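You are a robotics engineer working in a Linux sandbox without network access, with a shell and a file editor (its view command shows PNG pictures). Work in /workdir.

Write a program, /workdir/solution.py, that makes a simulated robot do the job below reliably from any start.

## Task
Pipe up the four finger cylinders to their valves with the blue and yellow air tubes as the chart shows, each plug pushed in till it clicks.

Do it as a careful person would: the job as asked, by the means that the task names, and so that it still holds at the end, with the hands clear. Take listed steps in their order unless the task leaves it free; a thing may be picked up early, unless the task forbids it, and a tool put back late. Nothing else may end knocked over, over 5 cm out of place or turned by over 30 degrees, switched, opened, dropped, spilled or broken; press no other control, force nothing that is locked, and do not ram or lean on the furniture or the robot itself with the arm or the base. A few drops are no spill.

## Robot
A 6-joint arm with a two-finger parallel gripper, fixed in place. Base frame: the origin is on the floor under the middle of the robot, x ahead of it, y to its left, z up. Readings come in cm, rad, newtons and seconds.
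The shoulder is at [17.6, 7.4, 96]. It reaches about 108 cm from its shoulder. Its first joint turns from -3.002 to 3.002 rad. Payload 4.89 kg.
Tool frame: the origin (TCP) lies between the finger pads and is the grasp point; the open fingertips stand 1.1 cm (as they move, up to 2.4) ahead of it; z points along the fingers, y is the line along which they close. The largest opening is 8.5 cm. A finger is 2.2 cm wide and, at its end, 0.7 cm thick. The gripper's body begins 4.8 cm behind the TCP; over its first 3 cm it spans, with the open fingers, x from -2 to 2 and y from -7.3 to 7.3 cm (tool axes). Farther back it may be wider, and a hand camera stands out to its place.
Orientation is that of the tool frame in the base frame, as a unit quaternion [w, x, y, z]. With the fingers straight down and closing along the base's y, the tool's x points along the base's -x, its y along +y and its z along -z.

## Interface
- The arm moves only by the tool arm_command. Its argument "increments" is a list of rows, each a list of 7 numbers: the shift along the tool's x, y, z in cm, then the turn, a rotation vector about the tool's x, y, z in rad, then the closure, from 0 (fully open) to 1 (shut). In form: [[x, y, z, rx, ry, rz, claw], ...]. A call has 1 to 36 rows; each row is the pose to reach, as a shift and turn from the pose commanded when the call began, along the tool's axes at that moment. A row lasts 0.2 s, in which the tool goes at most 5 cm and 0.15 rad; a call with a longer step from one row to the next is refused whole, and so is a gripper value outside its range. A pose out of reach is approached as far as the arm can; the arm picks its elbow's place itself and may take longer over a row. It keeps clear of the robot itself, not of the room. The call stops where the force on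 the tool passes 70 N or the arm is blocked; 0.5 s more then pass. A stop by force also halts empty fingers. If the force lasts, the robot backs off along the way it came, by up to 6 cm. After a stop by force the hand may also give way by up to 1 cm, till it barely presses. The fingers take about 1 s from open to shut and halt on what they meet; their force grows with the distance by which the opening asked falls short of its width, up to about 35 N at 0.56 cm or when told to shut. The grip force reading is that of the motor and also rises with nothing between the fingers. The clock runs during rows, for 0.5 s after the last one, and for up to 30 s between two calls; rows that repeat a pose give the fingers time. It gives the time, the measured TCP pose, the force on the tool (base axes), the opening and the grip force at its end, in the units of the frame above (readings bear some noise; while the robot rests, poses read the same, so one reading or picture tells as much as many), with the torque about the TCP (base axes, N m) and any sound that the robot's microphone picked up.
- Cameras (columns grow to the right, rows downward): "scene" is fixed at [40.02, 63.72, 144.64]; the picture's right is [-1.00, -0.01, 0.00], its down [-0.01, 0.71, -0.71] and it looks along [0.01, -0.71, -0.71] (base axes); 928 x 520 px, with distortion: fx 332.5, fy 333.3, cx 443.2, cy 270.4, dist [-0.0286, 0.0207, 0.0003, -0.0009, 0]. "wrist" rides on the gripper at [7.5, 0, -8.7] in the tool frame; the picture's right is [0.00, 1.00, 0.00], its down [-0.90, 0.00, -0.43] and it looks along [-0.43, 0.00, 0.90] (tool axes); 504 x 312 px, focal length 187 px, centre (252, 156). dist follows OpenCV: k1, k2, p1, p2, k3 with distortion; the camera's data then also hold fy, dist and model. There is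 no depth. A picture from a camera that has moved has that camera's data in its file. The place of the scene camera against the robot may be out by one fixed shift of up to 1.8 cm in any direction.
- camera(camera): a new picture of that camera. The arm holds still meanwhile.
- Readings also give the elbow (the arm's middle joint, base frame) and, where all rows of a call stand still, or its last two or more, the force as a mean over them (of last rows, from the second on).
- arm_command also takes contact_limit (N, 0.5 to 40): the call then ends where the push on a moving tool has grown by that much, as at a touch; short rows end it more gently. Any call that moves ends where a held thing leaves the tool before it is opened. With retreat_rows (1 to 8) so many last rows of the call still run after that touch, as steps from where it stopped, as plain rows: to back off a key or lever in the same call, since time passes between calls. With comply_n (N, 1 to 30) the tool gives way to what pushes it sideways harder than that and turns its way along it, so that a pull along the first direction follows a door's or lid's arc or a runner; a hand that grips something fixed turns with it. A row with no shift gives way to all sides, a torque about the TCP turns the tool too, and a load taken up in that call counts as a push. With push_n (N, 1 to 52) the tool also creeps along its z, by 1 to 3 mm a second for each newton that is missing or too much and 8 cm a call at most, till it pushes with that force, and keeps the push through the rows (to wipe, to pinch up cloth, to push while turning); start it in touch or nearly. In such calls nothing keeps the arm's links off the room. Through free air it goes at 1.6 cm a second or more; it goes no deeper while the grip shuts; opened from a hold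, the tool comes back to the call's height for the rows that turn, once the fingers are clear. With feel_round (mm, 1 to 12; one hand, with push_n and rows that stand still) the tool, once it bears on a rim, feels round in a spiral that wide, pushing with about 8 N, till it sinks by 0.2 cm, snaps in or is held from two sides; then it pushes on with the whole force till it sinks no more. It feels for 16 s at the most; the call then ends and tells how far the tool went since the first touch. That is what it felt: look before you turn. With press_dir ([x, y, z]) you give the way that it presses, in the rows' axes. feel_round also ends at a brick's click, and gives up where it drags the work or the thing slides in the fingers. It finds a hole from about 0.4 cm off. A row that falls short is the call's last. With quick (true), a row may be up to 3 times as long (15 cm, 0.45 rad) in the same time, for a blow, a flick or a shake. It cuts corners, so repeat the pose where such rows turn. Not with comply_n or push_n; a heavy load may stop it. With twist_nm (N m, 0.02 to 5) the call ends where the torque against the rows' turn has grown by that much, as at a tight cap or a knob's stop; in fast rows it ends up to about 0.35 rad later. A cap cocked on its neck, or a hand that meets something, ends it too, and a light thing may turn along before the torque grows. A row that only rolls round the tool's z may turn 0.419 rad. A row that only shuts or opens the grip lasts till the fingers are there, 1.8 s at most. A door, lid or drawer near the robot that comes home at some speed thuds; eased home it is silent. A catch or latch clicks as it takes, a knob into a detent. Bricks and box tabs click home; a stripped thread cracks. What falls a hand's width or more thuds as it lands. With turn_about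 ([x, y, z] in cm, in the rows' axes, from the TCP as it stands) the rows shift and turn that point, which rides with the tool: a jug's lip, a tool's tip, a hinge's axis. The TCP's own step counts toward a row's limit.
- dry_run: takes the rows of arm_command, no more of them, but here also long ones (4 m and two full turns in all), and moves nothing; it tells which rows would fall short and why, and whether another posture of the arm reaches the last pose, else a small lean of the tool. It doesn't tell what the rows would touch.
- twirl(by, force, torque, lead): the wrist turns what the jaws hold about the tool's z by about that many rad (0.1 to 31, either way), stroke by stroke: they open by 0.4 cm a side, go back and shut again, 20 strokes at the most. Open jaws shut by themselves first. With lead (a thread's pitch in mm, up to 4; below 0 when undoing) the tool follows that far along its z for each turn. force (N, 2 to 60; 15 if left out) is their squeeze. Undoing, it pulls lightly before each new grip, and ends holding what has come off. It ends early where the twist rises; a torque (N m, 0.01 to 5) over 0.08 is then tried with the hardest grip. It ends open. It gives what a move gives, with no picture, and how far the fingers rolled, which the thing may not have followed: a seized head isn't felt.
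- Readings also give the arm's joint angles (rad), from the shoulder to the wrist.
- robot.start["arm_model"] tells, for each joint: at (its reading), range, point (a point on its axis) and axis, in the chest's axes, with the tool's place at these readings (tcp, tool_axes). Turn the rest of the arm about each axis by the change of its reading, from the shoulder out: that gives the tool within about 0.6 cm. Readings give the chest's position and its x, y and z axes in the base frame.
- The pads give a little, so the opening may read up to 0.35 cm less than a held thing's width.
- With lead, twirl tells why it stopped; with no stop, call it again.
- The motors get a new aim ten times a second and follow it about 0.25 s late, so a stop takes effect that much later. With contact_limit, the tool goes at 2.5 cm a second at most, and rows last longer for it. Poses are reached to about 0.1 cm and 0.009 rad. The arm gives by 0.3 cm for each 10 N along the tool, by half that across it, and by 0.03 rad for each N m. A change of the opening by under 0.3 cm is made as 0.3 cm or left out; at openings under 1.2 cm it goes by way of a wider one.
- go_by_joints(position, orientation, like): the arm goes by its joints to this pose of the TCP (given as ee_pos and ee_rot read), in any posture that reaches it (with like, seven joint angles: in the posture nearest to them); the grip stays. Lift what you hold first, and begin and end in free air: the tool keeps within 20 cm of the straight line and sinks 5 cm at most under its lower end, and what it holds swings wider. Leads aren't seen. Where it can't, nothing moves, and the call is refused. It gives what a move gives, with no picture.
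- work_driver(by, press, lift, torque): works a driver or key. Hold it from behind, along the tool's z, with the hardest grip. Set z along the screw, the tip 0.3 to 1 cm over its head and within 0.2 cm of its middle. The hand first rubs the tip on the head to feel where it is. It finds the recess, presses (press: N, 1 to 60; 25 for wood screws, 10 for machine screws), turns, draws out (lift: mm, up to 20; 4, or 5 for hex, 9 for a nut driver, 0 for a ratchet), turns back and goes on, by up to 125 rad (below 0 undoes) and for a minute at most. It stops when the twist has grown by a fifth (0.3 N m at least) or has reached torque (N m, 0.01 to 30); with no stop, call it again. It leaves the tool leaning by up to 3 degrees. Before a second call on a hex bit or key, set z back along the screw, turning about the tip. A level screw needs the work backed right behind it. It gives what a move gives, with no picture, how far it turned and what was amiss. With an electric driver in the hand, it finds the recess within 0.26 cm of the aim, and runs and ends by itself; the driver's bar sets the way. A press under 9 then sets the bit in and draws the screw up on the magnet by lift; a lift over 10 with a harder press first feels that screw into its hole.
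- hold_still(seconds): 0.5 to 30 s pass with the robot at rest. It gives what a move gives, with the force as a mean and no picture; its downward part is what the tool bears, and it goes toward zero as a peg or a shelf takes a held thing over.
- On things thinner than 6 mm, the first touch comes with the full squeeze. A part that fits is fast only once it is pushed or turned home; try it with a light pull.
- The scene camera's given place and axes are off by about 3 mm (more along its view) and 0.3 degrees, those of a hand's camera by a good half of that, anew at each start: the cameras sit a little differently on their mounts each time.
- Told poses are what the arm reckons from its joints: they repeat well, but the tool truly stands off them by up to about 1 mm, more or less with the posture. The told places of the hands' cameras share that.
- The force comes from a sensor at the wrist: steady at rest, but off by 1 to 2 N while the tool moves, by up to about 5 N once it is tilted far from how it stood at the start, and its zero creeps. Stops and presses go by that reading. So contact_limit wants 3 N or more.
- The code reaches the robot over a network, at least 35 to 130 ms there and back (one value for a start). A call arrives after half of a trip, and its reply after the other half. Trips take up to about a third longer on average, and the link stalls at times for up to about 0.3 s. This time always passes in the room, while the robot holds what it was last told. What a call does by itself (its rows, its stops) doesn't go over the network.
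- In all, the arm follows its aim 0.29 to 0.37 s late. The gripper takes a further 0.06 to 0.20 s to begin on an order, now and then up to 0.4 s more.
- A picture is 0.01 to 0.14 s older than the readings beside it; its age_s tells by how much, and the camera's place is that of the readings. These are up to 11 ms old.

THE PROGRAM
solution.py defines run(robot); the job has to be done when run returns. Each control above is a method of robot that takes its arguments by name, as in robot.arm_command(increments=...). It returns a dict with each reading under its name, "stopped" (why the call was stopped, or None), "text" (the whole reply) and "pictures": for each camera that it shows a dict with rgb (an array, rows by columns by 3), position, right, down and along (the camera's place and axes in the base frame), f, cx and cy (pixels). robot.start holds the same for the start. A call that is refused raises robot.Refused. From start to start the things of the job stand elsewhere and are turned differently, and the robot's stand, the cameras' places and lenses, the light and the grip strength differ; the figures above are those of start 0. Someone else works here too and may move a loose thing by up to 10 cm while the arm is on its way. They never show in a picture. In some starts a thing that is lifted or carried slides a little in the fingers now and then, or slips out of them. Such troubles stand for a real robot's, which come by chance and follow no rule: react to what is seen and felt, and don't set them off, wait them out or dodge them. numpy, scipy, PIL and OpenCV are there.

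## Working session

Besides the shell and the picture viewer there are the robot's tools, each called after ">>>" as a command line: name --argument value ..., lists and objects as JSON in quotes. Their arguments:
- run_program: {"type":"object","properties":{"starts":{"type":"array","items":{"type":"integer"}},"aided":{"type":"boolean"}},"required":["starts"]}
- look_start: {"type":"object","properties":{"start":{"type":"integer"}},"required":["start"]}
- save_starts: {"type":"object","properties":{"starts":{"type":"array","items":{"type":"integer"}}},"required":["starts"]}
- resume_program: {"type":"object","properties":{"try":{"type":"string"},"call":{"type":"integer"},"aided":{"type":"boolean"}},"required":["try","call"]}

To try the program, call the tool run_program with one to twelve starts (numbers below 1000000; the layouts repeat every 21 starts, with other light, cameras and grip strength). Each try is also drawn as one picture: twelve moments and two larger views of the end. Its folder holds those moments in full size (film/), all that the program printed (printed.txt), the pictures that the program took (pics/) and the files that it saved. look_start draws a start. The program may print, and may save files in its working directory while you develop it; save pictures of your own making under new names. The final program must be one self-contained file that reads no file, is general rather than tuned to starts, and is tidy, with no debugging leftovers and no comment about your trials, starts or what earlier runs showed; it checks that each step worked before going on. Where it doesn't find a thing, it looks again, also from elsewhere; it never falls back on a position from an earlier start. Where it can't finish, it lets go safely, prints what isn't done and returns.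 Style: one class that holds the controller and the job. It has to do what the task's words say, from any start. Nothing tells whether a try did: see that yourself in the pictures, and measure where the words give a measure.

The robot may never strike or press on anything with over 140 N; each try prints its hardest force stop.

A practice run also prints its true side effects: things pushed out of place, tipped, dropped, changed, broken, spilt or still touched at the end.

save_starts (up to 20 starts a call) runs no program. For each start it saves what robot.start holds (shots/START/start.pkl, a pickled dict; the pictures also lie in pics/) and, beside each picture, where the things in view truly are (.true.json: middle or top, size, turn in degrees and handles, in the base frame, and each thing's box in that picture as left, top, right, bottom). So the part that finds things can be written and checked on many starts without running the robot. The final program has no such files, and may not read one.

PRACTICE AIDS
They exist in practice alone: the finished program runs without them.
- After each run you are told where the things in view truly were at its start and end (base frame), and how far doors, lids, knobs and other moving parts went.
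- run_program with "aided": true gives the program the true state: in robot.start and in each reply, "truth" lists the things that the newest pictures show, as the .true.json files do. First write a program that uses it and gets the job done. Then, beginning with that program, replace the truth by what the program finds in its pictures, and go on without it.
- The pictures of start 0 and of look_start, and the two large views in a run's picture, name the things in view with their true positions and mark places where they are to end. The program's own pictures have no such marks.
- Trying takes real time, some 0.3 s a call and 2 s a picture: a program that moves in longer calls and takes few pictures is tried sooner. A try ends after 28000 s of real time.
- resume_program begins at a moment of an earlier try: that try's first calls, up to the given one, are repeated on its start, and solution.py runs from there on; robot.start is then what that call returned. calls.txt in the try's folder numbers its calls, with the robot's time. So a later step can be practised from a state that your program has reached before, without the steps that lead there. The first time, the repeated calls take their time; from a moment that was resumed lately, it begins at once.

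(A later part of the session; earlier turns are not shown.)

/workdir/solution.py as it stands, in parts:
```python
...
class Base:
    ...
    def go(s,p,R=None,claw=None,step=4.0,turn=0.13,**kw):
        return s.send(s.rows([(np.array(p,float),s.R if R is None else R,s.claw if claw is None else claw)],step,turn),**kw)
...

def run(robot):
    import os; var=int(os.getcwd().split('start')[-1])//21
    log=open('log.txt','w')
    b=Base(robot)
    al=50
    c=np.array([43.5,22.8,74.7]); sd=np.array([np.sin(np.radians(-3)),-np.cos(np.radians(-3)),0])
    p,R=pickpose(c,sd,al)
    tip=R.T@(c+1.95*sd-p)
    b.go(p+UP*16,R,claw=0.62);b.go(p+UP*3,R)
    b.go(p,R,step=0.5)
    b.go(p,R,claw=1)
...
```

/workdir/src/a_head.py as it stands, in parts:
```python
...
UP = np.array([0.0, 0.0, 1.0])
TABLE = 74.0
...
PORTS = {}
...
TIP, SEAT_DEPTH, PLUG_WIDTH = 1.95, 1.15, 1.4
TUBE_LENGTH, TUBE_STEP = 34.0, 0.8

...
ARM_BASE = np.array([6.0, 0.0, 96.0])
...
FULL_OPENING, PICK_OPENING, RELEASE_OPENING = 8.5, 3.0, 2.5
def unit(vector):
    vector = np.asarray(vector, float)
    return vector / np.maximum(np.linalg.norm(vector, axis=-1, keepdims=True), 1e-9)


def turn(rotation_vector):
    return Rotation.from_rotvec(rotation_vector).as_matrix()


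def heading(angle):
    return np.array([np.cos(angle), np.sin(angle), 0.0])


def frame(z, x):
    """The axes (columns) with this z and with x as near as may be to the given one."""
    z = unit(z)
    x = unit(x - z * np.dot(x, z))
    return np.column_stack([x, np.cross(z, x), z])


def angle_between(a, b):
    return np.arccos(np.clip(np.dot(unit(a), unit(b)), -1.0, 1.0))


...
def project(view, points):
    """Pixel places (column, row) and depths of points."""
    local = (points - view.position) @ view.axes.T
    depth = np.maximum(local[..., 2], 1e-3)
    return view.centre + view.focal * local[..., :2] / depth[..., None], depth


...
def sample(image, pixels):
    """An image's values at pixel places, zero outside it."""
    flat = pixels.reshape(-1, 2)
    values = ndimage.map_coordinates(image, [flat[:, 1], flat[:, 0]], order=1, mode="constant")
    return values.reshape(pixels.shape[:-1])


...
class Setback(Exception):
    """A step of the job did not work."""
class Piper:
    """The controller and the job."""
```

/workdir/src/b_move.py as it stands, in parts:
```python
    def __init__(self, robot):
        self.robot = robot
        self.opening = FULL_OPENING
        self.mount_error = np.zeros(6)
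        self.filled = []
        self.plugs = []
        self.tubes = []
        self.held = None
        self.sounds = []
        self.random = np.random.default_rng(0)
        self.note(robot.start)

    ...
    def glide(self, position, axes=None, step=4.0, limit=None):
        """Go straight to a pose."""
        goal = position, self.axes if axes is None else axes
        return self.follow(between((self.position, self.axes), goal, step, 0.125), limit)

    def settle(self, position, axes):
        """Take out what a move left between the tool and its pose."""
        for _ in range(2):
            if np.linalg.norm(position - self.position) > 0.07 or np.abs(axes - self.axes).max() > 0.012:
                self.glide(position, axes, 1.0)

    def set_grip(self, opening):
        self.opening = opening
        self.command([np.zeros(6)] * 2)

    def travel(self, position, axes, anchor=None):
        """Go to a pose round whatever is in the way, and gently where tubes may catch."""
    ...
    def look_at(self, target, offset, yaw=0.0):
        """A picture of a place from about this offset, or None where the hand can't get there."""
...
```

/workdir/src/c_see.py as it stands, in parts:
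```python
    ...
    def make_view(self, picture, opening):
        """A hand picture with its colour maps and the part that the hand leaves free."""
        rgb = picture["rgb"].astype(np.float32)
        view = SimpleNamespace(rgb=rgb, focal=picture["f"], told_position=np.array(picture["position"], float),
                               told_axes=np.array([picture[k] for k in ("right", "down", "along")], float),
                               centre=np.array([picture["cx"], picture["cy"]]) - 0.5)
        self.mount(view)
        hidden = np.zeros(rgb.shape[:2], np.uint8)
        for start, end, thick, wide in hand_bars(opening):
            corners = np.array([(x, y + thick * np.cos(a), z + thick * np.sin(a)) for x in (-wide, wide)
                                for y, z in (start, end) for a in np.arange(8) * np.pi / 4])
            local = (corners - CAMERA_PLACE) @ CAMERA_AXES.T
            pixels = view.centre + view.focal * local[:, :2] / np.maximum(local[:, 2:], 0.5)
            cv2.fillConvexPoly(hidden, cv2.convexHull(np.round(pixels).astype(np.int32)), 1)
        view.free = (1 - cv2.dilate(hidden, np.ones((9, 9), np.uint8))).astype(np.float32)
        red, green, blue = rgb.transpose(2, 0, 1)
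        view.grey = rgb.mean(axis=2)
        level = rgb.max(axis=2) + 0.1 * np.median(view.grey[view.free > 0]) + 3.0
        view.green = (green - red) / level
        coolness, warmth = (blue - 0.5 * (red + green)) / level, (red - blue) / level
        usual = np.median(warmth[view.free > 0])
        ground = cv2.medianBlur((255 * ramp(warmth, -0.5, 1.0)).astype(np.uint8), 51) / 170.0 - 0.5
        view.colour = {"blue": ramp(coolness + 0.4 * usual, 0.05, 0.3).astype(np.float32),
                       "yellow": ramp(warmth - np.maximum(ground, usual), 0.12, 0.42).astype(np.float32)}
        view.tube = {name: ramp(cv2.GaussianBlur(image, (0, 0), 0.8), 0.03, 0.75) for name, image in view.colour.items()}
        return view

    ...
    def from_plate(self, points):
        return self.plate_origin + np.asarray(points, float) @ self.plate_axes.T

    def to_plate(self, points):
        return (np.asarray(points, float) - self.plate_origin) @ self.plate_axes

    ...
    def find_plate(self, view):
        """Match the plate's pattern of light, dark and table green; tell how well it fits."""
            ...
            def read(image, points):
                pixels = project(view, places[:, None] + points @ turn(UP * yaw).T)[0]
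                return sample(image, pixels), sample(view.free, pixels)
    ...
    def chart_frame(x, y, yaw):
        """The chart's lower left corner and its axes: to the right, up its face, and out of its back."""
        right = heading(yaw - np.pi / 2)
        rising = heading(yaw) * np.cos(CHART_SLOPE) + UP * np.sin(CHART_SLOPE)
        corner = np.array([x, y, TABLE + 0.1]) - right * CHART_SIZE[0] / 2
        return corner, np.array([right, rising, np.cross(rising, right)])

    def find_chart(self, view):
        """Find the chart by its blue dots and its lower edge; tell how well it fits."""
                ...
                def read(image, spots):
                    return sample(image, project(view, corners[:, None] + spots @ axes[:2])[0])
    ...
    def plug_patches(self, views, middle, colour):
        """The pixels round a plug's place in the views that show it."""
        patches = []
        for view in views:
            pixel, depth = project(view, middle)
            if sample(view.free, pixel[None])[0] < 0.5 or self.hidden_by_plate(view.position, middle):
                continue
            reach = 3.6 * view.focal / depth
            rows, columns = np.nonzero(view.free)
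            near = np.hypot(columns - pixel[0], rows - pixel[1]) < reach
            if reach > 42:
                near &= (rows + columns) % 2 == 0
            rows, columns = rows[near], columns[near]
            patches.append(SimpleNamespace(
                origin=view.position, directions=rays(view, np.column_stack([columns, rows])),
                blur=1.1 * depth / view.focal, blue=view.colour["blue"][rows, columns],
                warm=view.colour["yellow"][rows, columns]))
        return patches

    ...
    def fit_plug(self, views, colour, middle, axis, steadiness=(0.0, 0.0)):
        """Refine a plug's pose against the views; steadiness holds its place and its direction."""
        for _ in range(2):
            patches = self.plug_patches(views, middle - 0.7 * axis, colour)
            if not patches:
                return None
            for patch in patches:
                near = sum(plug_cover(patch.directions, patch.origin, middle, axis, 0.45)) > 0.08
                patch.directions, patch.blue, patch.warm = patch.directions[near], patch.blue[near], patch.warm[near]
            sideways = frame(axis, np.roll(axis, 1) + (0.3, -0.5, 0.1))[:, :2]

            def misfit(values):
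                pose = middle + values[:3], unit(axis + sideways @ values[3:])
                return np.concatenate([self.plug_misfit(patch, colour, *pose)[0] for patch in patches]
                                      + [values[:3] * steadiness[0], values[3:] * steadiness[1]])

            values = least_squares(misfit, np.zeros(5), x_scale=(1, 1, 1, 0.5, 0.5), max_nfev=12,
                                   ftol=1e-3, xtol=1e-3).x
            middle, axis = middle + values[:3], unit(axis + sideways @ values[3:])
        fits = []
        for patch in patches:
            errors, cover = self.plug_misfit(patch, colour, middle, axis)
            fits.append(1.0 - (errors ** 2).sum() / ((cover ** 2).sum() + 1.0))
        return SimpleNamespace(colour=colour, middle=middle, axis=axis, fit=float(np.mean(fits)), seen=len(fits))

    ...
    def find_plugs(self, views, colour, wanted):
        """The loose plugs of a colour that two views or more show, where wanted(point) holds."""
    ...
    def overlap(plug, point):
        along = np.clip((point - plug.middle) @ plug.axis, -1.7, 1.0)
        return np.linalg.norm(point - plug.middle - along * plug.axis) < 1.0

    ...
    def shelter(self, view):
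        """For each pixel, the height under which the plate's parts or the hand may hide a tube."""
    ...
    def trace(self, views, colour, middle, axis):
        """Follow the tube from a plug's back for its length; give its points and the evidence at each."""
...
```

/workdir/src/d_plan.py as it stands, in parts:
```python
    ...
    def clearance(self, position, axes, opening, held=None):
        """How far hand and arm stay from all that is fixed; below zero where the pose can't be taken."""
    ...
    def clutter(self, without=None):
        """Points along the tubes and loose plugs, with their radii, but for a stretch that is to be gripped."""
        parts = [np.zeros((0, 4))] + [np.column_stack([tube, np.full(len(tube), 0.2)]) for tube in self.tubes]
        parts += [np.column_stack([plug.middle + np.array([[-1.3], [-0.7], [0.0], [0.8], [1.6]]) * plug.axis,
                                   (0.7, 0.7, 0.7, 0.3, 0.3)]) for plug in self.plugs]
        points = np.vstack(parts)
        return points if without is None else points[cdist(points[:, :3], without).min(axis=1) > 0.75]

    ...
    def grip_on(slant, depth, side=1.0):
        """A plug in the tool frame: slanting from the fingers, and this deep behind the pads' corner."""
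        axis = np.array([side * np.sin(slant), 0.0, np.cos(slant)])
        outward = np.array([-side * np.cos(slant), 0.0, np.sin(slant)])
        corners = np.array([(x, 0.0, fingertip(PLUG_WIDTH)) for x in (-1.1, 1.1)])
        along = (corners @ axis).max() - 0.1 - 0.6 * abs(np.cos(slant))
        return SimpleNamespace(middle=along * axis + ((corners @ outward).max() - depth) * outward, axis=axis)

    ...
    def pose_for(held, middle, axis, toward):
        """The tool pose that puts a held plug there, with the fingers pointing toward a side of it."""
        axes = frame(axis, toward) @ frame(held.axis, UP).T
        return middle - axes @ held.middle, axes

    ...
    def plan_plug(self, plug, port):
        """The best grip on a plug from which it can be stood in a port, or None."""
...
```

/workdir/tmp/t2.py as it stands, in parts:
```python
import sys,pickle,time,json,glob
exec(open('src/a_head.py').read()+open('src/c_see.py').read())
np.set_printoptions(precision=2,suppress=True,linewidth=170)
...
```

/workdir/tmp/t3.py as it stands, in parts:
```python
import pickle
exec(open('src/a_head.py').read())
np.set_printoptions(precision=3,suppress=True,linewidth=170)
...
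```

View /workdir/tmp/a.png

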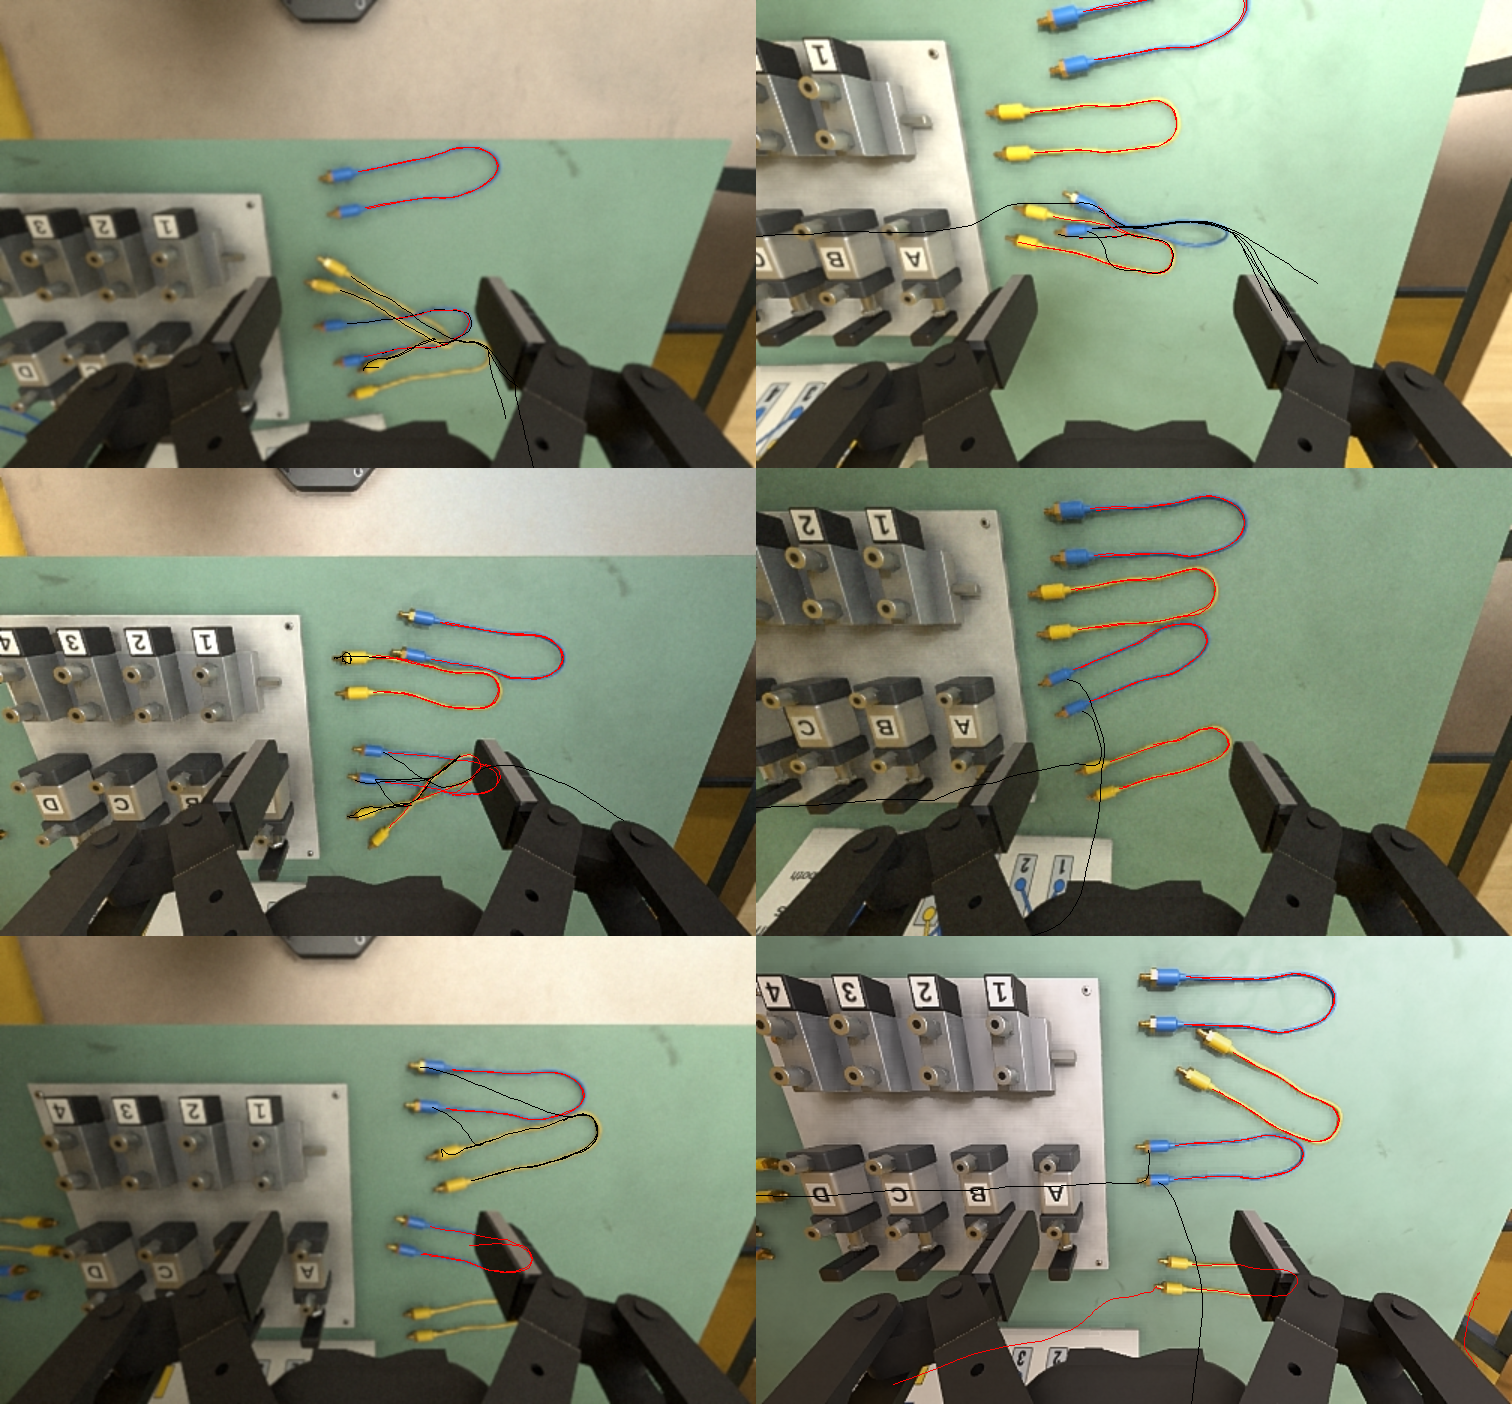

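```bash
cd /workdir && cat > src/e_job.py <<'E'
    # ------------------------------------------------------------------ looking round

    def find_work(self):
        """Find the plate and the chart, and give the chart's connections."""
        for place in ((62.0, -8.0, 114.0), (54.0, 8.0, 116.0), (58.0, -24.0, 112.0), (70.0, -4.0, 112.0)):
            self.glide(np.array(place), frame(-UP, -heading(0.0)))
            if self.find_plate(self.picture()) > 0.6:
                break
        else:
            raise Setback("the plate was not found")
        self.chart_corner, self.chart_axes = self.chart_frame(*self.from_plate([22.0, 0.0, 0.0])[:2], 0.0)
        for aside in (0.0, 12.0, -12.0, 5.0):
            view = self.look_at(self.from_plate([26.0, aside, 4.0]), (-28.0, 0.0, 28.0))
            if view is not None and self.find_chart(view) > 0.55:
                connections, margin = self.read_chart(view)
                if margin > 0.08:
                    break
        else:
            raise Setback("the chart could not be read")
        views = []
        for offset, yaw in (((-8, 13, 22), -1.4), ((-14, 0, 21), 0.0), ((-8, -13, 22), 1.2), ((-2, 0, 24), 0.0),
                            ((-12, 8, 18), -0.5), ((-12, -8, 18), 0.5), ((-18, 0, 16), 0.0)):
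            views.append(self.look_at(self.from_plate([-5.0, 0.0, 7.0]), offset, yaw))
            views = [view for view in views if view is not None]
            if len(views) > 3:
                count, error = self.calibrate(views)
                if count >= 20 and error < 0.5:
                    return connections
        raise Setback("the ports were not found")

    def survey(self, side, stray):
        """Look at one side of the table from several places, shifted at random by stray, and take stock."""
        wishes = [((-11, 16), (-4, -13, 34)), ((-11, 22), (-9, 0, 33)), ((-11, 24), (2, 12, 33)),
                  ((8, 24), (-3, 12, 33)), ((7, 22), (-14, 0, 32)), ((6, 16), (-1, -13, 35))]
        views = []
        for target, offset in wishes:
            shifts = stray * self.random.uniform(-1.0, 1.0, (2, 3)) * (1.0, 1.0, 0.0)
            views.append(self.look_at(self.from_plate((target[0], side * target[1], 3.0)) + shifts[0],
                                      np.multiply(offset, (1, side, 1)) + shifts[1], 0.1 * shifts[1, 1]))
        self.take_stock([view for view in views if view is not None], side)

    def take_stock(self, views, side):
        """Find the loose plugs, follow each tube, and pair the plugs that share one."""
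        for view in views:
            view.shelter = self.shelter(view)
        plugs = [SimpleNamespace(colour=port[1], port=port, axis=-UP,
                                 middle=self.from_plate(PORTS[port]) + (TIP - SEAT_DEPTH) * UP) for port in self.filled]
        for colour in ("blue", "yellow"):
            def wanted(point):
                return side * self.to_plate(point)[1] > -16.0 and not any(self.overlap(plug, point) for plug in plugs)
            plugs += self.find_plugs(views, colour, wanted)
        for plug in plugs:
            points, evidence = self.trace(views, plug.colour, plug.middle, plug.axis)
            lost = np.nonzero(ndimage.uniform_filter1d(evidence, 7) < 0.42)[0]
            plug.tube = points[:lost[0] if len(lost) else None]
        self.plugs = [plug for plug in plugs if plug.port or len(plug.tube) > 6]
        for plug in self.plugs:
            plug.mate = None
        links = [(np.linalg.norm(one.tube[-1] - two.middle + TIP * two.axis), one, two)
                 for one, two in permutations(self.plugs, 2)
                 if one.colour == two.colour and len(one.tube) * TUBE_STEP > TUBE_LENGTH - 2.0]
        for gap, one, two in sorted(links, key=lambda link: link[0]):
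            if gap < 3.0 and one.mate is None and two.mate is None:
                one.mate, two.mate = two, one
                two.tube = two.tube[:8]

    def inspect(self, plug):
        """Look at a plug closely from both its sides and refine its pose; give the views."""
        aside = unit(np.cross(plug.axis, UP) + (0.0, 0.01, 0.0))
        above = unit(UP - 0.7 * plug.axis * plug.axis[2])
        sides = sorted((-1.0, 1.0), key=lambda side: -side * aside @ self.position)
        views = [self.look_at(plug.middle, 19.0 * unit(above + 0.6 * side * aside)) for side in sides]
        views = [view for view in views if view is not None]
        if len(views) < 2:
            raise Setback("the plug can't be seen closely")
        self.refit(plug, views)
        return views

    def refit(self, plug, views):
        fitted = self.fit_plug(views, plug.colour, plug.middle, plug.axis, (0.5, 0.5))
        if fitted is None or fitted.seen < 2 or fitted.fit < 0.55 or fitted.last_fit < 0.45:
            raise Setback("the plug is no longer where it was seen")
        plug.middle, plug.axis = fitted.middle, fitted.axis
        if abs(plug.middle[2] - TABLE - PLUG_WIDTH / 2) < 0.17 and abs(plug.axis[2]) < 0.1:
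            plug.middle[2], plug.axis = TABLE + PLUG_WIDTH / 2, unit(plug.axis * (1.0, 1.0, 0.0))

    # ------------------------------------------------------------------ handling plugs

    def pick(self, grip, views):
        """Take a plug by its barrel and lift it."""
        plug, axes = grip.plug, grip.axes
        self.opening = PICK_OPENING
        self.travel(grip.position - 5.0 * axes[:, 2], axes)
        planned_axis = plug.axis
        self.refit(plug, views + [self.picture()])
        axes = turn(np.cross(planned_axis, plug.axis)) @ axes
        position = plug.middle - axes @ grip.held.middle
        self.settle(position - 3.0 * axes[:, 2], axes)
        self.glide(position, axes, 0.5, 6.0)
        if np.linalg.norm(position - self.position) > 0.45:
            self.back_off(5.0)
            raise Setback("the fingers met something beside the plug")
        self.set_grip(0.0)
        self.held = SimpleNamespace(colour=plug.colour, middle=(plug.middle - self.position) @ self.axes * (1, 0, 1),
                                    axis=unit(plug.axis @ self.axes * (1, 0, 1)))
        if abs(self.width - PLUG_WIDTH) > 0.2:
            self.let_go()
            raise Setback("the fingers did not close on the plug's barrel")
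        self.plugs = [other for other in self.plugs if other is not plug and other is not plug.mate]
        self.check_hold()
        self.glide(self.position + 1.5 * unit(UP - self.axes[:, 2]), step=0.5, limit=10.0)

    def check_hold(self):
        """Make sure that the plug is in the fingers, and see how it sits there."""
        if abs(self.width - PLUG_WIDTH) > 0.2:
            raise Setback("the plug has left the fingers")
        view = self.picture()
        view.free[:] = 1.0
        return self.fit_plug([view], self.held.colour, self.position + self.axes @ self.held.middle,
                             self.axes @ self.held.axis, (8.0, 15.0))

    def back_off(self, distance):
        """Draw the hand back along its fingers, as far as it is free to go."""
        for way in (-self.axes[:, 2], unit(UP - self.axes[:, 2]), unit(ARM_BASE + 20.0 * UP - self.position)):
            for length in (distance, 0.6 * distance):
                if self.clearance(self.position + length * way, self.axes, self.opening) > 0.3:
                    return self.glide(self.position + length * way, step=0.5, limit=8.0)
        return None

    def let_go(self):
        self.set_grip(RELEASE_OPENING)
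        self.held = None
        self.back_off(9.0)

    def tip(self):
        """The held plug's tip in the tool frame."""
        return self.held.middle + TIP * self.held.axis

    def depth_in(self, port):
        return (self.from_plate(PORTS[port]) - self.position - self.axes @ self.tip())[2]

    def heard(self, sound, since):
        return any(sound in text for text in self.sounds[since:])

    def relieve(self, rest, keep=0.0):
        """Shift the hand till it presses no more sideways, and downward with only this force."""
        load = self.force - rest - keep * UP
        self.command([[*np.clip(load * (0.025, 0.025, 0.035), -0.8, 0.8) @ self.axes, 0.0, 0.0, 0.0]] * 2)

    def enter(self, port, yaw, shift):
        """Lower the held plug's stem into a port's mouth; give the force and torque at rest, or None."""
        middle = self.from_plate(PORTS[port]) + (TIP + 0.35) * UP + shift
        position, axes = self.pose_for(self.held, middle, -UP, heading(yaw))
        if self.glide(position, axes, 0.5, 8.0):
            return None
        self.settle(position, axes)
        rest = self.force, self.torque
        self.glide(self.position - 1.3 * UP, step=0.15, limit=5.0)
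        if self.depth_in(port) < 0.4:
            self.command([np.zeros(6)] * 3, push_n=7.0 + max(rest[0][2], 0.0) / 2, feel_round=3.0, press_dir=-UP @ self.axes)
        return rest if 0.25 < self.depth_in(port) < SEAT_DEPTH else None

    def push_home(self, port, rest):
        """Push the stem in, rocking the plug about it till it is in line and snaps; tell whether it did."""
        since, angle, wrong = len(self.sounds), 0.0, set()
        self.relieve(rest[0], max((self.force - rest[0])[2], 0.0))
        for goal in np.radians((0, 0, 3.5, -3.5, 0, 7, 3.5, -3.5, -7, 10.5, 7, -7, -10.5, 14, -14)):
            if np.sign(goal) in wrong and abs(goal) > 0.07:
                continue
            count = int(abs(goal - angle) / 0.02) + 1
            rows = [(0, 0, 0, 0, (goal - angle) * min(k / count, 1.0), 0) for k in range(1, count + 5)]
            pivot = self.tip() + 0.35 * UP @ self.axes
            self.command(rows, push_n=19.0 + rest[0][2], press_dir=-UP @ self.axes, turn_about=pivot)
            angle = goal
            if self.heard("snap", since):
                return True
            moment = (self.torque - rest[1] - np.cross(self.axes @ pivot, self.force - rest[0])) @ self.axes[:, 1]
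            if moment * np.sign(goal) < -22.0:
                wrong.add(np.sign(goal))
            if self.depth_in(port) > SEAT_DEPTH + 0.5:
                break
        return False

    def plug_in(self, port, anchor):
        """Carry the held plug to a port and push it in till it snaps."""
        stands = self.stands(self.held, port)
        if not stands:
            raise Setback("the hand can't stand the plug in its port")
        yaw = stands[0].yaw
        above = self.from_plate(PORTS[port]) + (TIP + 2.0) * UP
        self.travel(*self.pose_for(self.held, above, -UP, heading(yaw)), anchor)
        for shift in (0.0, 0.0, -0.4, 0.4):
            self.check_hold()
            rest = self.enter(port, yaw, shift * heading(yaw))
            if rest is not None and self.push_home(port, rest):
                self.filled.append(port)
                self.relieve(rest[0])
                self.let_go()
                return
            self.glide(self.position + 2.5 * UP, step=0.5)
            self.glide(*self.pose_for(self.held, above, -UP, heading(yaw)), 1.0, 10.0)
        raise Setback("the plug did not snap in")

    def lay_down(self, side, anchor):
        """Lay the held plug on a free spot beside the plate, where it can be taken well."""
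        clutter, spots = self.clutter(), []
        usual = self.grip_on(np.radians(40), 0.58)
        start = (self.axes @ self.held.axis)
        for x, y, yaw in product(np.arange(-16.0, 6.0, 4.0), (23.0, 27.0, 31.0, 35.0), np.radians(np.arange(0, 360, 30))):
            middle, axis = self.from_plate((x, side * y, PLUG_WIDTH / 2 + 0.1)), heading(yaw)
            room = cdist([middle, middle - 3.0 * axis], clutter[:, :3]).min(initial=4.0)
            cost = 0.6 * (4.0 - room) + 0.05 * abs(x + 10.0) + 0.05 * y + 0.6 * angle_between(axis, start)
            cost += 0.6 * angle_between(axis, self.plate_axes[:, 1] * -side)
            if anchor is not None:
                cost += max(np.linalg.norm(middle - 4.0 * axis - anchor) - (TUBE_LENGTH - 12.0), 0.0)
            spots.append((cost + self.random.uniform(0.0, 0.3), middle, axis))
        for _, middle, axis in sorted(spots, key=lambda spot: spot[0]):
            position, axes = self.pose_for(self.held, middle, axis, -UP)
            lift = max(0.25 - self.clearance(position, axes, RELEASE_OPENING), 0.0)
            if lift < 1.0 and self.clearance(*self.pose_for(usual, middle + 5.0 * UP, axis, -UP), PICK_OPENING) > 2.0:
                self.travel(position + (lift + 2.0) * UP, axes, anchor)
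                self.glide(position + lift * UP, axes, 0.4, 5.0)
                self.let_go()
                return
        raise Setback("there is no room to lay the plug down")

    def fetch(self, plug, side, anchor):
        """Take a plug in any way that it can be taken, and lay it down better."""
        def best_grip():
            grips = self.grips(plug, np.radians((35, 50, 65, 80, 100, 115, 130, 145)), (1.0, -1.0), (0.0, 0.35, -0.35))
            if not grips:
                raise Setback("the plug can't be gripped where it lies")
            return min(grips, key=lambda grip: grip.cost + 0.3 * abs(grip.slant - 1.1))

        best_grip()
        views = self.inspect(plug)
        self.pick(best_grip(), views)
        self.lay_down(side, anchor)

    # ------------------------------------------------------------------ the job

    @staticmethod
    def order(connections):
        """The tubes as pairs of ports, the outer port first, in an order that keeps the hand's way free."""
        tubes = []
        for valve, colours in (("1", ("blue", "yellow")), ("2", ("yellow", "blue")),
                               ("4", ("yellow", "blue")), ("3", ("yellow", "blue"))):
            tubes += [sorted([(valve, colour), (connections[valve], colour)], key=lambda port: -abs(PORTS[port][1]))
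                      for colour in colours]
        return tubes

    def candidates(self, ports):
        """The loose plugs that may go into the next empty one of a tube's ports."""
        loose = [plug for plug in self.plugs if plug.port is None and plug.colour == ports[0][1]]
        if not any(port in self.filled for port in ports):
            return [plug for plug in loose if plug.mate is not None and plug.mate.port is None]
        return [plug for plug in loose if plug.mate is not None and plug.mate.port in ports]

    def advance(self, ports, stray):
        """Take one step towards having a tube in these two ports."""
        port = next(port for port in ports if port not in self.filled)
        side = np.sign(sum(PORTS[port][1] for port in ports)) or 1.0
        anchor = next((self.from_plate(PORTS[other]) + 4.0 * UP for other in ports if other in self.filled), None)
        self.survey(side, stray)
        plugs = self.candidates(ports)
        if not plugs:
            raise Setback("no plug for it is in sight")
        grips = [grip for grip in (self.plan_plug(plug, port) for plug in plugs) if grip]
        if not grips:
            self.fetch(min(plugs, key=lambda plug: np.linalg.norm(plug.middle - ARM_BASE)), side, anchor)
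            return
        mouth = self.from_plate(PORTS[port])
        plug = min(grips, key=lambda grip: grip.cost + 0.05 * np.linalg.norm(grip.plug.middle - mouth)).plug
        views = self.inspect(plug)
        grip = self.plan_plug(plug, port)
        if grip is None:
            self.fetch(plug, side, anchor)
            return
        self.pick(grip, views)
        try:
            self.plug_in(port, anchor)
        except Setback:
            if abs(self.width - PLUG_WIDTH) < 0.2:
                self.lay_down(side, anchor)
            raise

    def pipe(self, ports):
        """Put a tube into two ports, trying again after setbacks."""
        setbacks = 0
        for _ in range(10):
            if all(port in self.filled for port in ports):
                return
            try:
                self.advance(ports, min(3.0 * setbacks, 8.0))
                setbacks = 0
            except Setback as setback:
                setbacks += 1
                self.report(ports, setback)
                if self.opening == 0.0:
                    self.let_go()

    @staticmethod
    def report(ports, setback):
        print(f"{ports[0][1]} tube {ports[0][0]} to {ports[1][0]}: {setback}")

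    def run(self):
        tubes = self.order(self.find_work())
        self.set_grip(RELEASE_OPENING)
        for ports in tubes:
            self.pipe(ports)
        self.look_at(self.from_plate((0.0, 0.0, 5.0)), (-16.0, 0.0, 40.0))


def run(robot):
    Piper(robot).run()
E
python3 - <<'E'
import re
p='/workdir/src/'
s=open(p+'a_head.py').read().replace("TUBE_LENGTH, TUBE_STEP = 34.0","TUBE_LENGTH, TUBE_STEP = 35.2"); open(p+'a_head.py','w').write(s)
s=open(p+'b_move.py').read().replace("        self.tubes = []\n",""); open(p+'b_move.py','w').write(s)
s=open(p+'d_plan.py').read().replace("[np.column_stack([tube, np.full(len(tube), 0.2)]) for tube in self.tubes]","[np.column_stack([plug.tube, np.full(len(plug.tube), 0.2)]) for plug in self.plugs]").replace("(0.7, 0.7, 0.7, 0.3, 0.3)]) for plug in self.plugs]","(0.7, 0.7, 0.7, 0.3, 0.3)]) for plug in self.plugs if plug.port is None]"); open(p+'d_plan.py','w').write(s)
s=open(p+'c_see.py').read()
s=s.replace("return SimpleNamespace(colour=colour, middle=middle, axis=axis, fit=float(np.mean(fits)), seen=len(fits))","return SimpleNamespace(colour=colour, port=None, middle=middle, axis=axis, fit=float(np.mean(fits)),\n                               last_fit=fits[-1], seen=len(fits))")
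s=s.replace("along = np.clip((point - plug.middle) @ plug.axis, -1.7, 1.0)","along = np.clip((point - plug.middle) @ plug.axis, -1.7, 1.5)")
s=s.replace("""            pixel, depth = project(view, middle)
            if sample(view.free, pixel[None])[0] < 0.5 or""","""            pixel, depth = project(view, middle)
            if sample(view.free, pixel[None])[0] < 0.5 or""")
# the gap between the fingers stays free
s=s.replace("cv2.dilate(hidden, np.ones((9, 9), np.uint8))","cv2.dilate(hidden, np.ones((5, 5), np.uint8))")
open(p+'c_see.py','w').write(s)
E
cat > dev/wrap.py <<'E'


import os, time, pickle, traceback, copy
np.set_printoptions(precision=2, suppress=True, linewidth=200)


class Counting:
    def __init__(s, robot):
        s.r, s.n, s.start, s.Refused, s.last, s.truth = robot, 0, robot.start, robot.Refused, robot.start, []
    def __getattr__(s, name):
        def call(**kw):
            s.n += 1
            s.last = getattr(s.r, name)(**kw)
            if name == 'camera': s.truth = s.last.get('truth') or []
            return s.last
        return call


class Dev(Piper):
    def __init__(s, robot):
        s.f = open('log.txt', 'w'); s.t0 = time.time(); s.k = 0
        s.number = int(os.getcwd().split('start')[-1].split('_')[0]) if 'start' in os.getcwd() else 0
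        super().__init__(Counting(robot))
    def log(s, *a):
        print(f"{s.robot.n} {s.robot.last.get('clock', 0):.0f}s", *a, file=s.f, flush=True)
    def err(s, colour, middle, axis):
        T = [t for t in s.robot.truth if t['name'] == colour + ' tube plug']
        if not T: return ''
        t = min(T, key=lambda t: np.linalg.norm(middle - t['centre']))
        if np.linalg.norm(middle - t['centre']) > 2: return ''
        tilt = np.degrees(np.arccos(abs(axis[2])))
        return f"err{middle - t['centre']} tilt {tilt:.0f}/{t.get('tilt', 0)}"
    def pl(s, p):
        return f"{p.colour[0]}{np.round(s.to_plate(p.middle), 1)}y{np.degrees(np.arctan2(p.axis[1], p.axis[0])):.0f}p{np.degrees(np.arcsin(p.axis[2])):.0f}"
    def picture(s):
        v = super().picture(); v.n = s.robot.n + 1; v.opening = s.width; v.truth = s.robot.truth; v.tool = (s.position, s.axes)
        return v
    def dump(s, kind, views, **more):
        state = {k: copy.deepcopy(getattr(s, k, None)) for k in ('plate_origin', 'plate_axes', 'mount_error', 'filled', 'chart_corner', 'chart_axes', 'position', 'axes', 'opening', 'held', 'width')}
        state['plugs'] = [dict(vars(p), mate=next((i for i, q in enumerate(s.plugs) if q is getattr(p, 'mate', None)), None)) for p in s.plugs]
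        pickle.dump(dict(state=state, views=[(v.n, v.opening, v.truth, v.tool) for v in views], **more), open(f'd_{s.robot.n:04d}_{kind}.pkl', 'wb'))
    def command(s, rows, **o):
        st = super().command(rows, **o)
        h = s.robot.last.get('heard')
        if h or (st and not o.get('feel_round') and o.get('contact_limit') != 5.0): s.log('  !', h, str(st)[:60], 'F', s.force, np.round(s.to_plate(s.position), 1) if hasattr(s, 'plate_axes') else '')
        if o.get('push_n') and s.held is not None: s.pushes.append(f"{'f' if o.get('feel_round') else int(np.degrees(rows[-1][4]))}:{s.depth_in(s.port):.2f}")
        return st
    def calibrate(s, views):
        r = super().calibrate(views); s.log('calib', r[0], round(r[1], 2), s.plate_origin, s.mount_error * [1, 1, 1, 57, 57, 57]); s.dump('calib', views); return r
    def read_chart(s, v):
        r = super().read_chart(v); s.log('chart', ''.join(r[0].values()), round(r[1], 2), s.to_plate(s.chart_corner)); return r
    def take_stock(s, views, side):
        t = time.process_time(); super().take_stock(views, side)
        nm = lambda p: '-' if p is None else p.port[0] + p.colour[0] if p.port else str(next(i for i, q in enumerate(s.plugs) if q is p))
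        s.log('stock', len(views), f'{time.process_time() - t:.0f}s', ' '.join(nm(p) + (':' + s.pl(p) if not p.port else '') + '>' + nm(p.mate) for p in s.plugs if not (p.port and p.mate and p.mate.port)))
        s.dump('stock', views, side=side)
    def refit(s, plug, views):
        before = dict(colour=plug.colour, middle=plug.middle.copy(), axis=plug.axis.copy())
        s.dump('refit', views, plug=before)
        f = s.fit_plug(views, plug.colour, plug.middle, plug.axis, (0.5, 0.5))
        if f: s.log('refit', s.pl(f), f'{f.fit:.2f} {f.last_fit:.2f} n{f.seen}', s.err(f.colour, f.middle, f.axis))
        super().refit(plug, views)
    def pick(s, grip, views):
        s.log('pick', s.pl(grip.plug), f'slant {np.degrees(grip.slant):.0f} cost {grip.cost:.2f} z', grip.axes[:, 2], 'held', grip.held.middle)
        super().pick(grip, views)
    def check_hold(s):
        real = s.picture; got = []
        s.picture = lambda: (got.append(real()), got[-1])[1]
        try: r = super().check_hold()
        finally: del s.picture
        h = s.held; s.dump('hold', got)
        m, a = s.position + s.axes @ h.middle, s.axes @ h.axis
        s.log('hold', s.width, s.robot.last.get('grasp_force'), s.err(h.colour, m, a), '| fit', *(() if r is None else (f'{r.fit:.2f}', (r.middle - m) @ s.axes, f'{np.degrees(np.cross(a, r.axis) @ s.axes[:, 1]):.0f}', s.err(h.colour, r.middle, r.axis))))
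        return r
    def enter(s, port, yaw, shift):
        s.port, s.pushes = port, []
        r = super().enter(port, yaw, shift); s.log('enter', port, f'yaw {np.degrees(yaw):.0f}', r is not None, f'{s.depth_in(port):.2f}', *s.pushes, (s.position + s.axes @ s.tip() - s.from_plate(PORTS[port]))[:2]); s.pushes = []
        return r
    def push_home(s, port, rest):
        r = super().push_home(port, rest); s.log('push', r, *s.pushes); return r
    def lay_down(s, side, anchor):
        s.log('lay_down'); super().lay_down(side, anchor); s.log('laid', np.round(s.to_plate(s.position), 1))
    def report(s, ports, setback):
        s.log('SETBACK', ports, setback); s.k += 1
        if s.k >= MAX_SETBACKS: raise KeyboardInterrupt
    def pipe(s, *a):
        if len(s.filled) >= MAX_FILLED: raise KeyboardInterrupt
        return super().pipe(*a)


def run(robot):
    d = Dev(robot)
    try: d.run()
    except KeyboardInterrupt: pass
    except Exception: d.log(traceback.format_exc()); print('CRASH')
    d.log('END filled', len(d.filled), 'setbacks', d.k, f'real {time.time() - d.t0:.0f}s cpu {time.process_time():.0f}s')
    print('filled', len(d.filled), 'setbacks', d.k)
E
cat > dev/build.py <<'E'
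import sys
s=''.join(open(f'/workdir/src/{n}.py').read() for n in ('a_head','b_move','c_see','d_plan','e_job'))
open('/workdir/tmp/clean.py','w').write(s)
if len(sys.argv)>1:
    s=s[:s.index('\n\ndef run(robot):')]+open('/workdir/dev/wrap.py').read()+f'\nMAX_FILLED, MAX_SETBACKS = {sys.argv[1]}, {sys.argv[2]}\n'
compile(s,'solution.py','exec')
open('/workdir/solution.py','w').write(s)
E
python3 dev/build.py 4 4 && tail -c 600 src/c_see.py
```

```text
dle) - half, z - top
        outside = np.sqrt(sum(np.maximum(gap, 0.0) ** 2 for gap in gaps))
        return (outside + np.minimum(np.maximum(np.maximum(gaps[0], gaps[1]), gaps[2]), 0.0)).min(axis=1)

    def chart_distance(self, points):
        """Distance to the chart and the stand behind it."""
        across, rising, behind = ((points - self.chart_corner) @ self.chart_axes.T).T
        gaps = np.stack([np.abs(across - CHART_SIZE[0] / 2) - CHART_SIZE[0] / 2, rising - CHART_SIZE[1], -behind])
        return np.linalg.norm(np.maximum(gaps, 0.0), axis=0) + np.minimum(gaps.max(axis=0), 0.0)
```

>>> run_program --starts '[11,2]' --aided true

```text
start 11: the program ran to its end; ended at 410 s after 194 calls; force stops 0; side effects: none; picture: runs/009_start11/film.png
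truly, at the start (base frame, cm): blue air tube middle [46.2, 33.6, 74.3]; blue tube plug middle [43.5, 22.8, 74.7], turned -3.0 degrees; blue tube plug middle [47.7, 22.6, 74.7], turned -3.0 degrees; blue air tube middle [64.8, 32.7, 74.3]; blue tube plug middle [62.0, 22.0, 74.7], turned -4.0 degrees; blue tube plug middle [66.2, 21.7, 74.7], turned -4.0 degrees; blue air tube middle [54.3, -33.0, 74.3]; blue tube plug middle [53.4, -22.0, 74.7], turned -6.0 degrees; blue tube plug middle [57.5, -22.4, 74.7], turned -6.0 degrees; blue air tube middle [73.6, -33.6, 74.3]; blue tube plug middle [69.3, -23.4, 74.7], turned 12.0 degrees; blue tube plug middle [73.4, -22.5, 74.7], turned 12.0 degrees; yellow air tube middle [53.2, 35.0, 74.3]; yellow tube plug middle [52.3, 24.0, 74.7], turned 6.0 degrees; yellow tube plug middle [56.5, 24.4, 74.7], turned 6.0 degrees; yellow air tube middle [79.7, 35.0, 74.3]
truly, at the end (base frame, cm): blue air tube middle [55.2, 2.6, 88.3]; blue tube plug middle [50.3, 9.6, 82.2], turned 106.0 degrees; blue tube plug middle [62.7, 4.2, 81.8], turned 151.0 degrees; blue air tube middle [64.8, 32.7, 74.3]; blue tube plug middle [62.0, 22.0, 74.7], turned -4.0 degrees; blue tube plug middle [66.2, 21.7, 74.7], turned -4.0 degrees; blue air tube middle [54.3, -33.0, 74.3]; blue tube plug middle [53.4, -22.0, 74.7], turned -6.0 degrees; blue tube plug middle [57.5, -22.4, 74.7], turned -6.0 degrees; blue air tube middle [73.6, -33.6, 74.3]; blue tube plug middle [69.3, -23.4, 74.7], turned 12.0 degrees; blue tube plug middle [73.4, -22.5, 74.7], turned 12.0 degrees; yellow air tube middle [53.2, 35.0, 74.3]; yellow tube plug middle [52.3, 24.0, 74.7], turned 6.0 degrees; yellow tube plug middle [56.5, 24.4, 74.7], turned 6.0 degrees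; yellow air tube middle [62.8, 5.3, 84.5]
filled 4 setbacks 2

start 2: the program ran to its end; ended at 340 s after 156 calls; force stops 0; side effects: none; picture: runs/009_start2/film.png
truly, at the start (base frame, cm): blue air tube middle [52.1, 29.3, 74.3]; blue tube plug middle [49.9, 18.5, 74.7], turned 0.0 degrees; blue tube plug middle [54.1, 18.4, 74.7], turned 0.0 degrees; blue air tube middle [68.7, 29.0, 74.3]; blue tube plug middle [67.1, 18.0, 74.7], turned 3.0 degrees; blue tube plug middle [71.3, 18.2, 74.7], turned 3.0 degrees; blue air tube middle [60.6, -42.3, 74.3]; blue tube plug middle [58.7, -31.4, 74.7], turned -1.0 degrees; blue tube plug middle [62.9, -31.5, 74.7], turned -1.0 degrees; blue air tube middle [75.7, -44.1, 74.4]; blue tube plug middle [77.8, -34.0, 74.7], turned -118.0 degrees; blue tube plug middle [81.4, -33.9, 74.7], turned -18.0 degrees; yellow air tube middle [62.3, 33.0, 74.3]; yellow tube plug middle [55.6, 24.3, 74.7], turned -27.0 degrees; yellow tube plug middle [59.3, 22.4, 74.7], turned -27.0 degrees; yellow air tube middle [86.4, 31.7, 74.3]
truly, at the end (base frame, cm): blue air tube middle [62.1, 1.7, 91.1]; blue tube plug middle [55.3, 4.6, 82.2], turned 104.0 degrees; blue tube plug middle [67.7, -0.8, 81.8], turned -180.0 degrees; blue air tube middle [68.7, 29.0, 74.3]; blue tube plug middle [67.1, 18.0, 74.7], turned 3.0 degrees; blue tube plug middle [71.3, 18.2, 74.7], turned 3.0 degrees; blue air tube middle [60.6, -42.3, 74.3]; blue tube plug middle [58.7, -31.4, 74.7], turned -1.0 degrees; blue tube plug middle [62.9, -31.5, 74.7], turned -1.0 degrees; blue air tube middle [75.7, -44.1, 74.4]; blue tube plug middle [77.8, -34.0, 74.7], turned -118.0 degrees; blue tube plug middle [81.4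, -33.9, 74.7], turned -18.0 degrees; yellow air tube middle [62.3, 33.0, 74.3]; yellow tube plug middle [55.6, 24.3, 74.7], turned -27.0 degrees; yellow tube plug middle [59.3, 22.4, 74.7], turned -27.0 degrees; yellow air tube middle [66.9, 0.1, 91.8]
filled 4 setbacks 0
```

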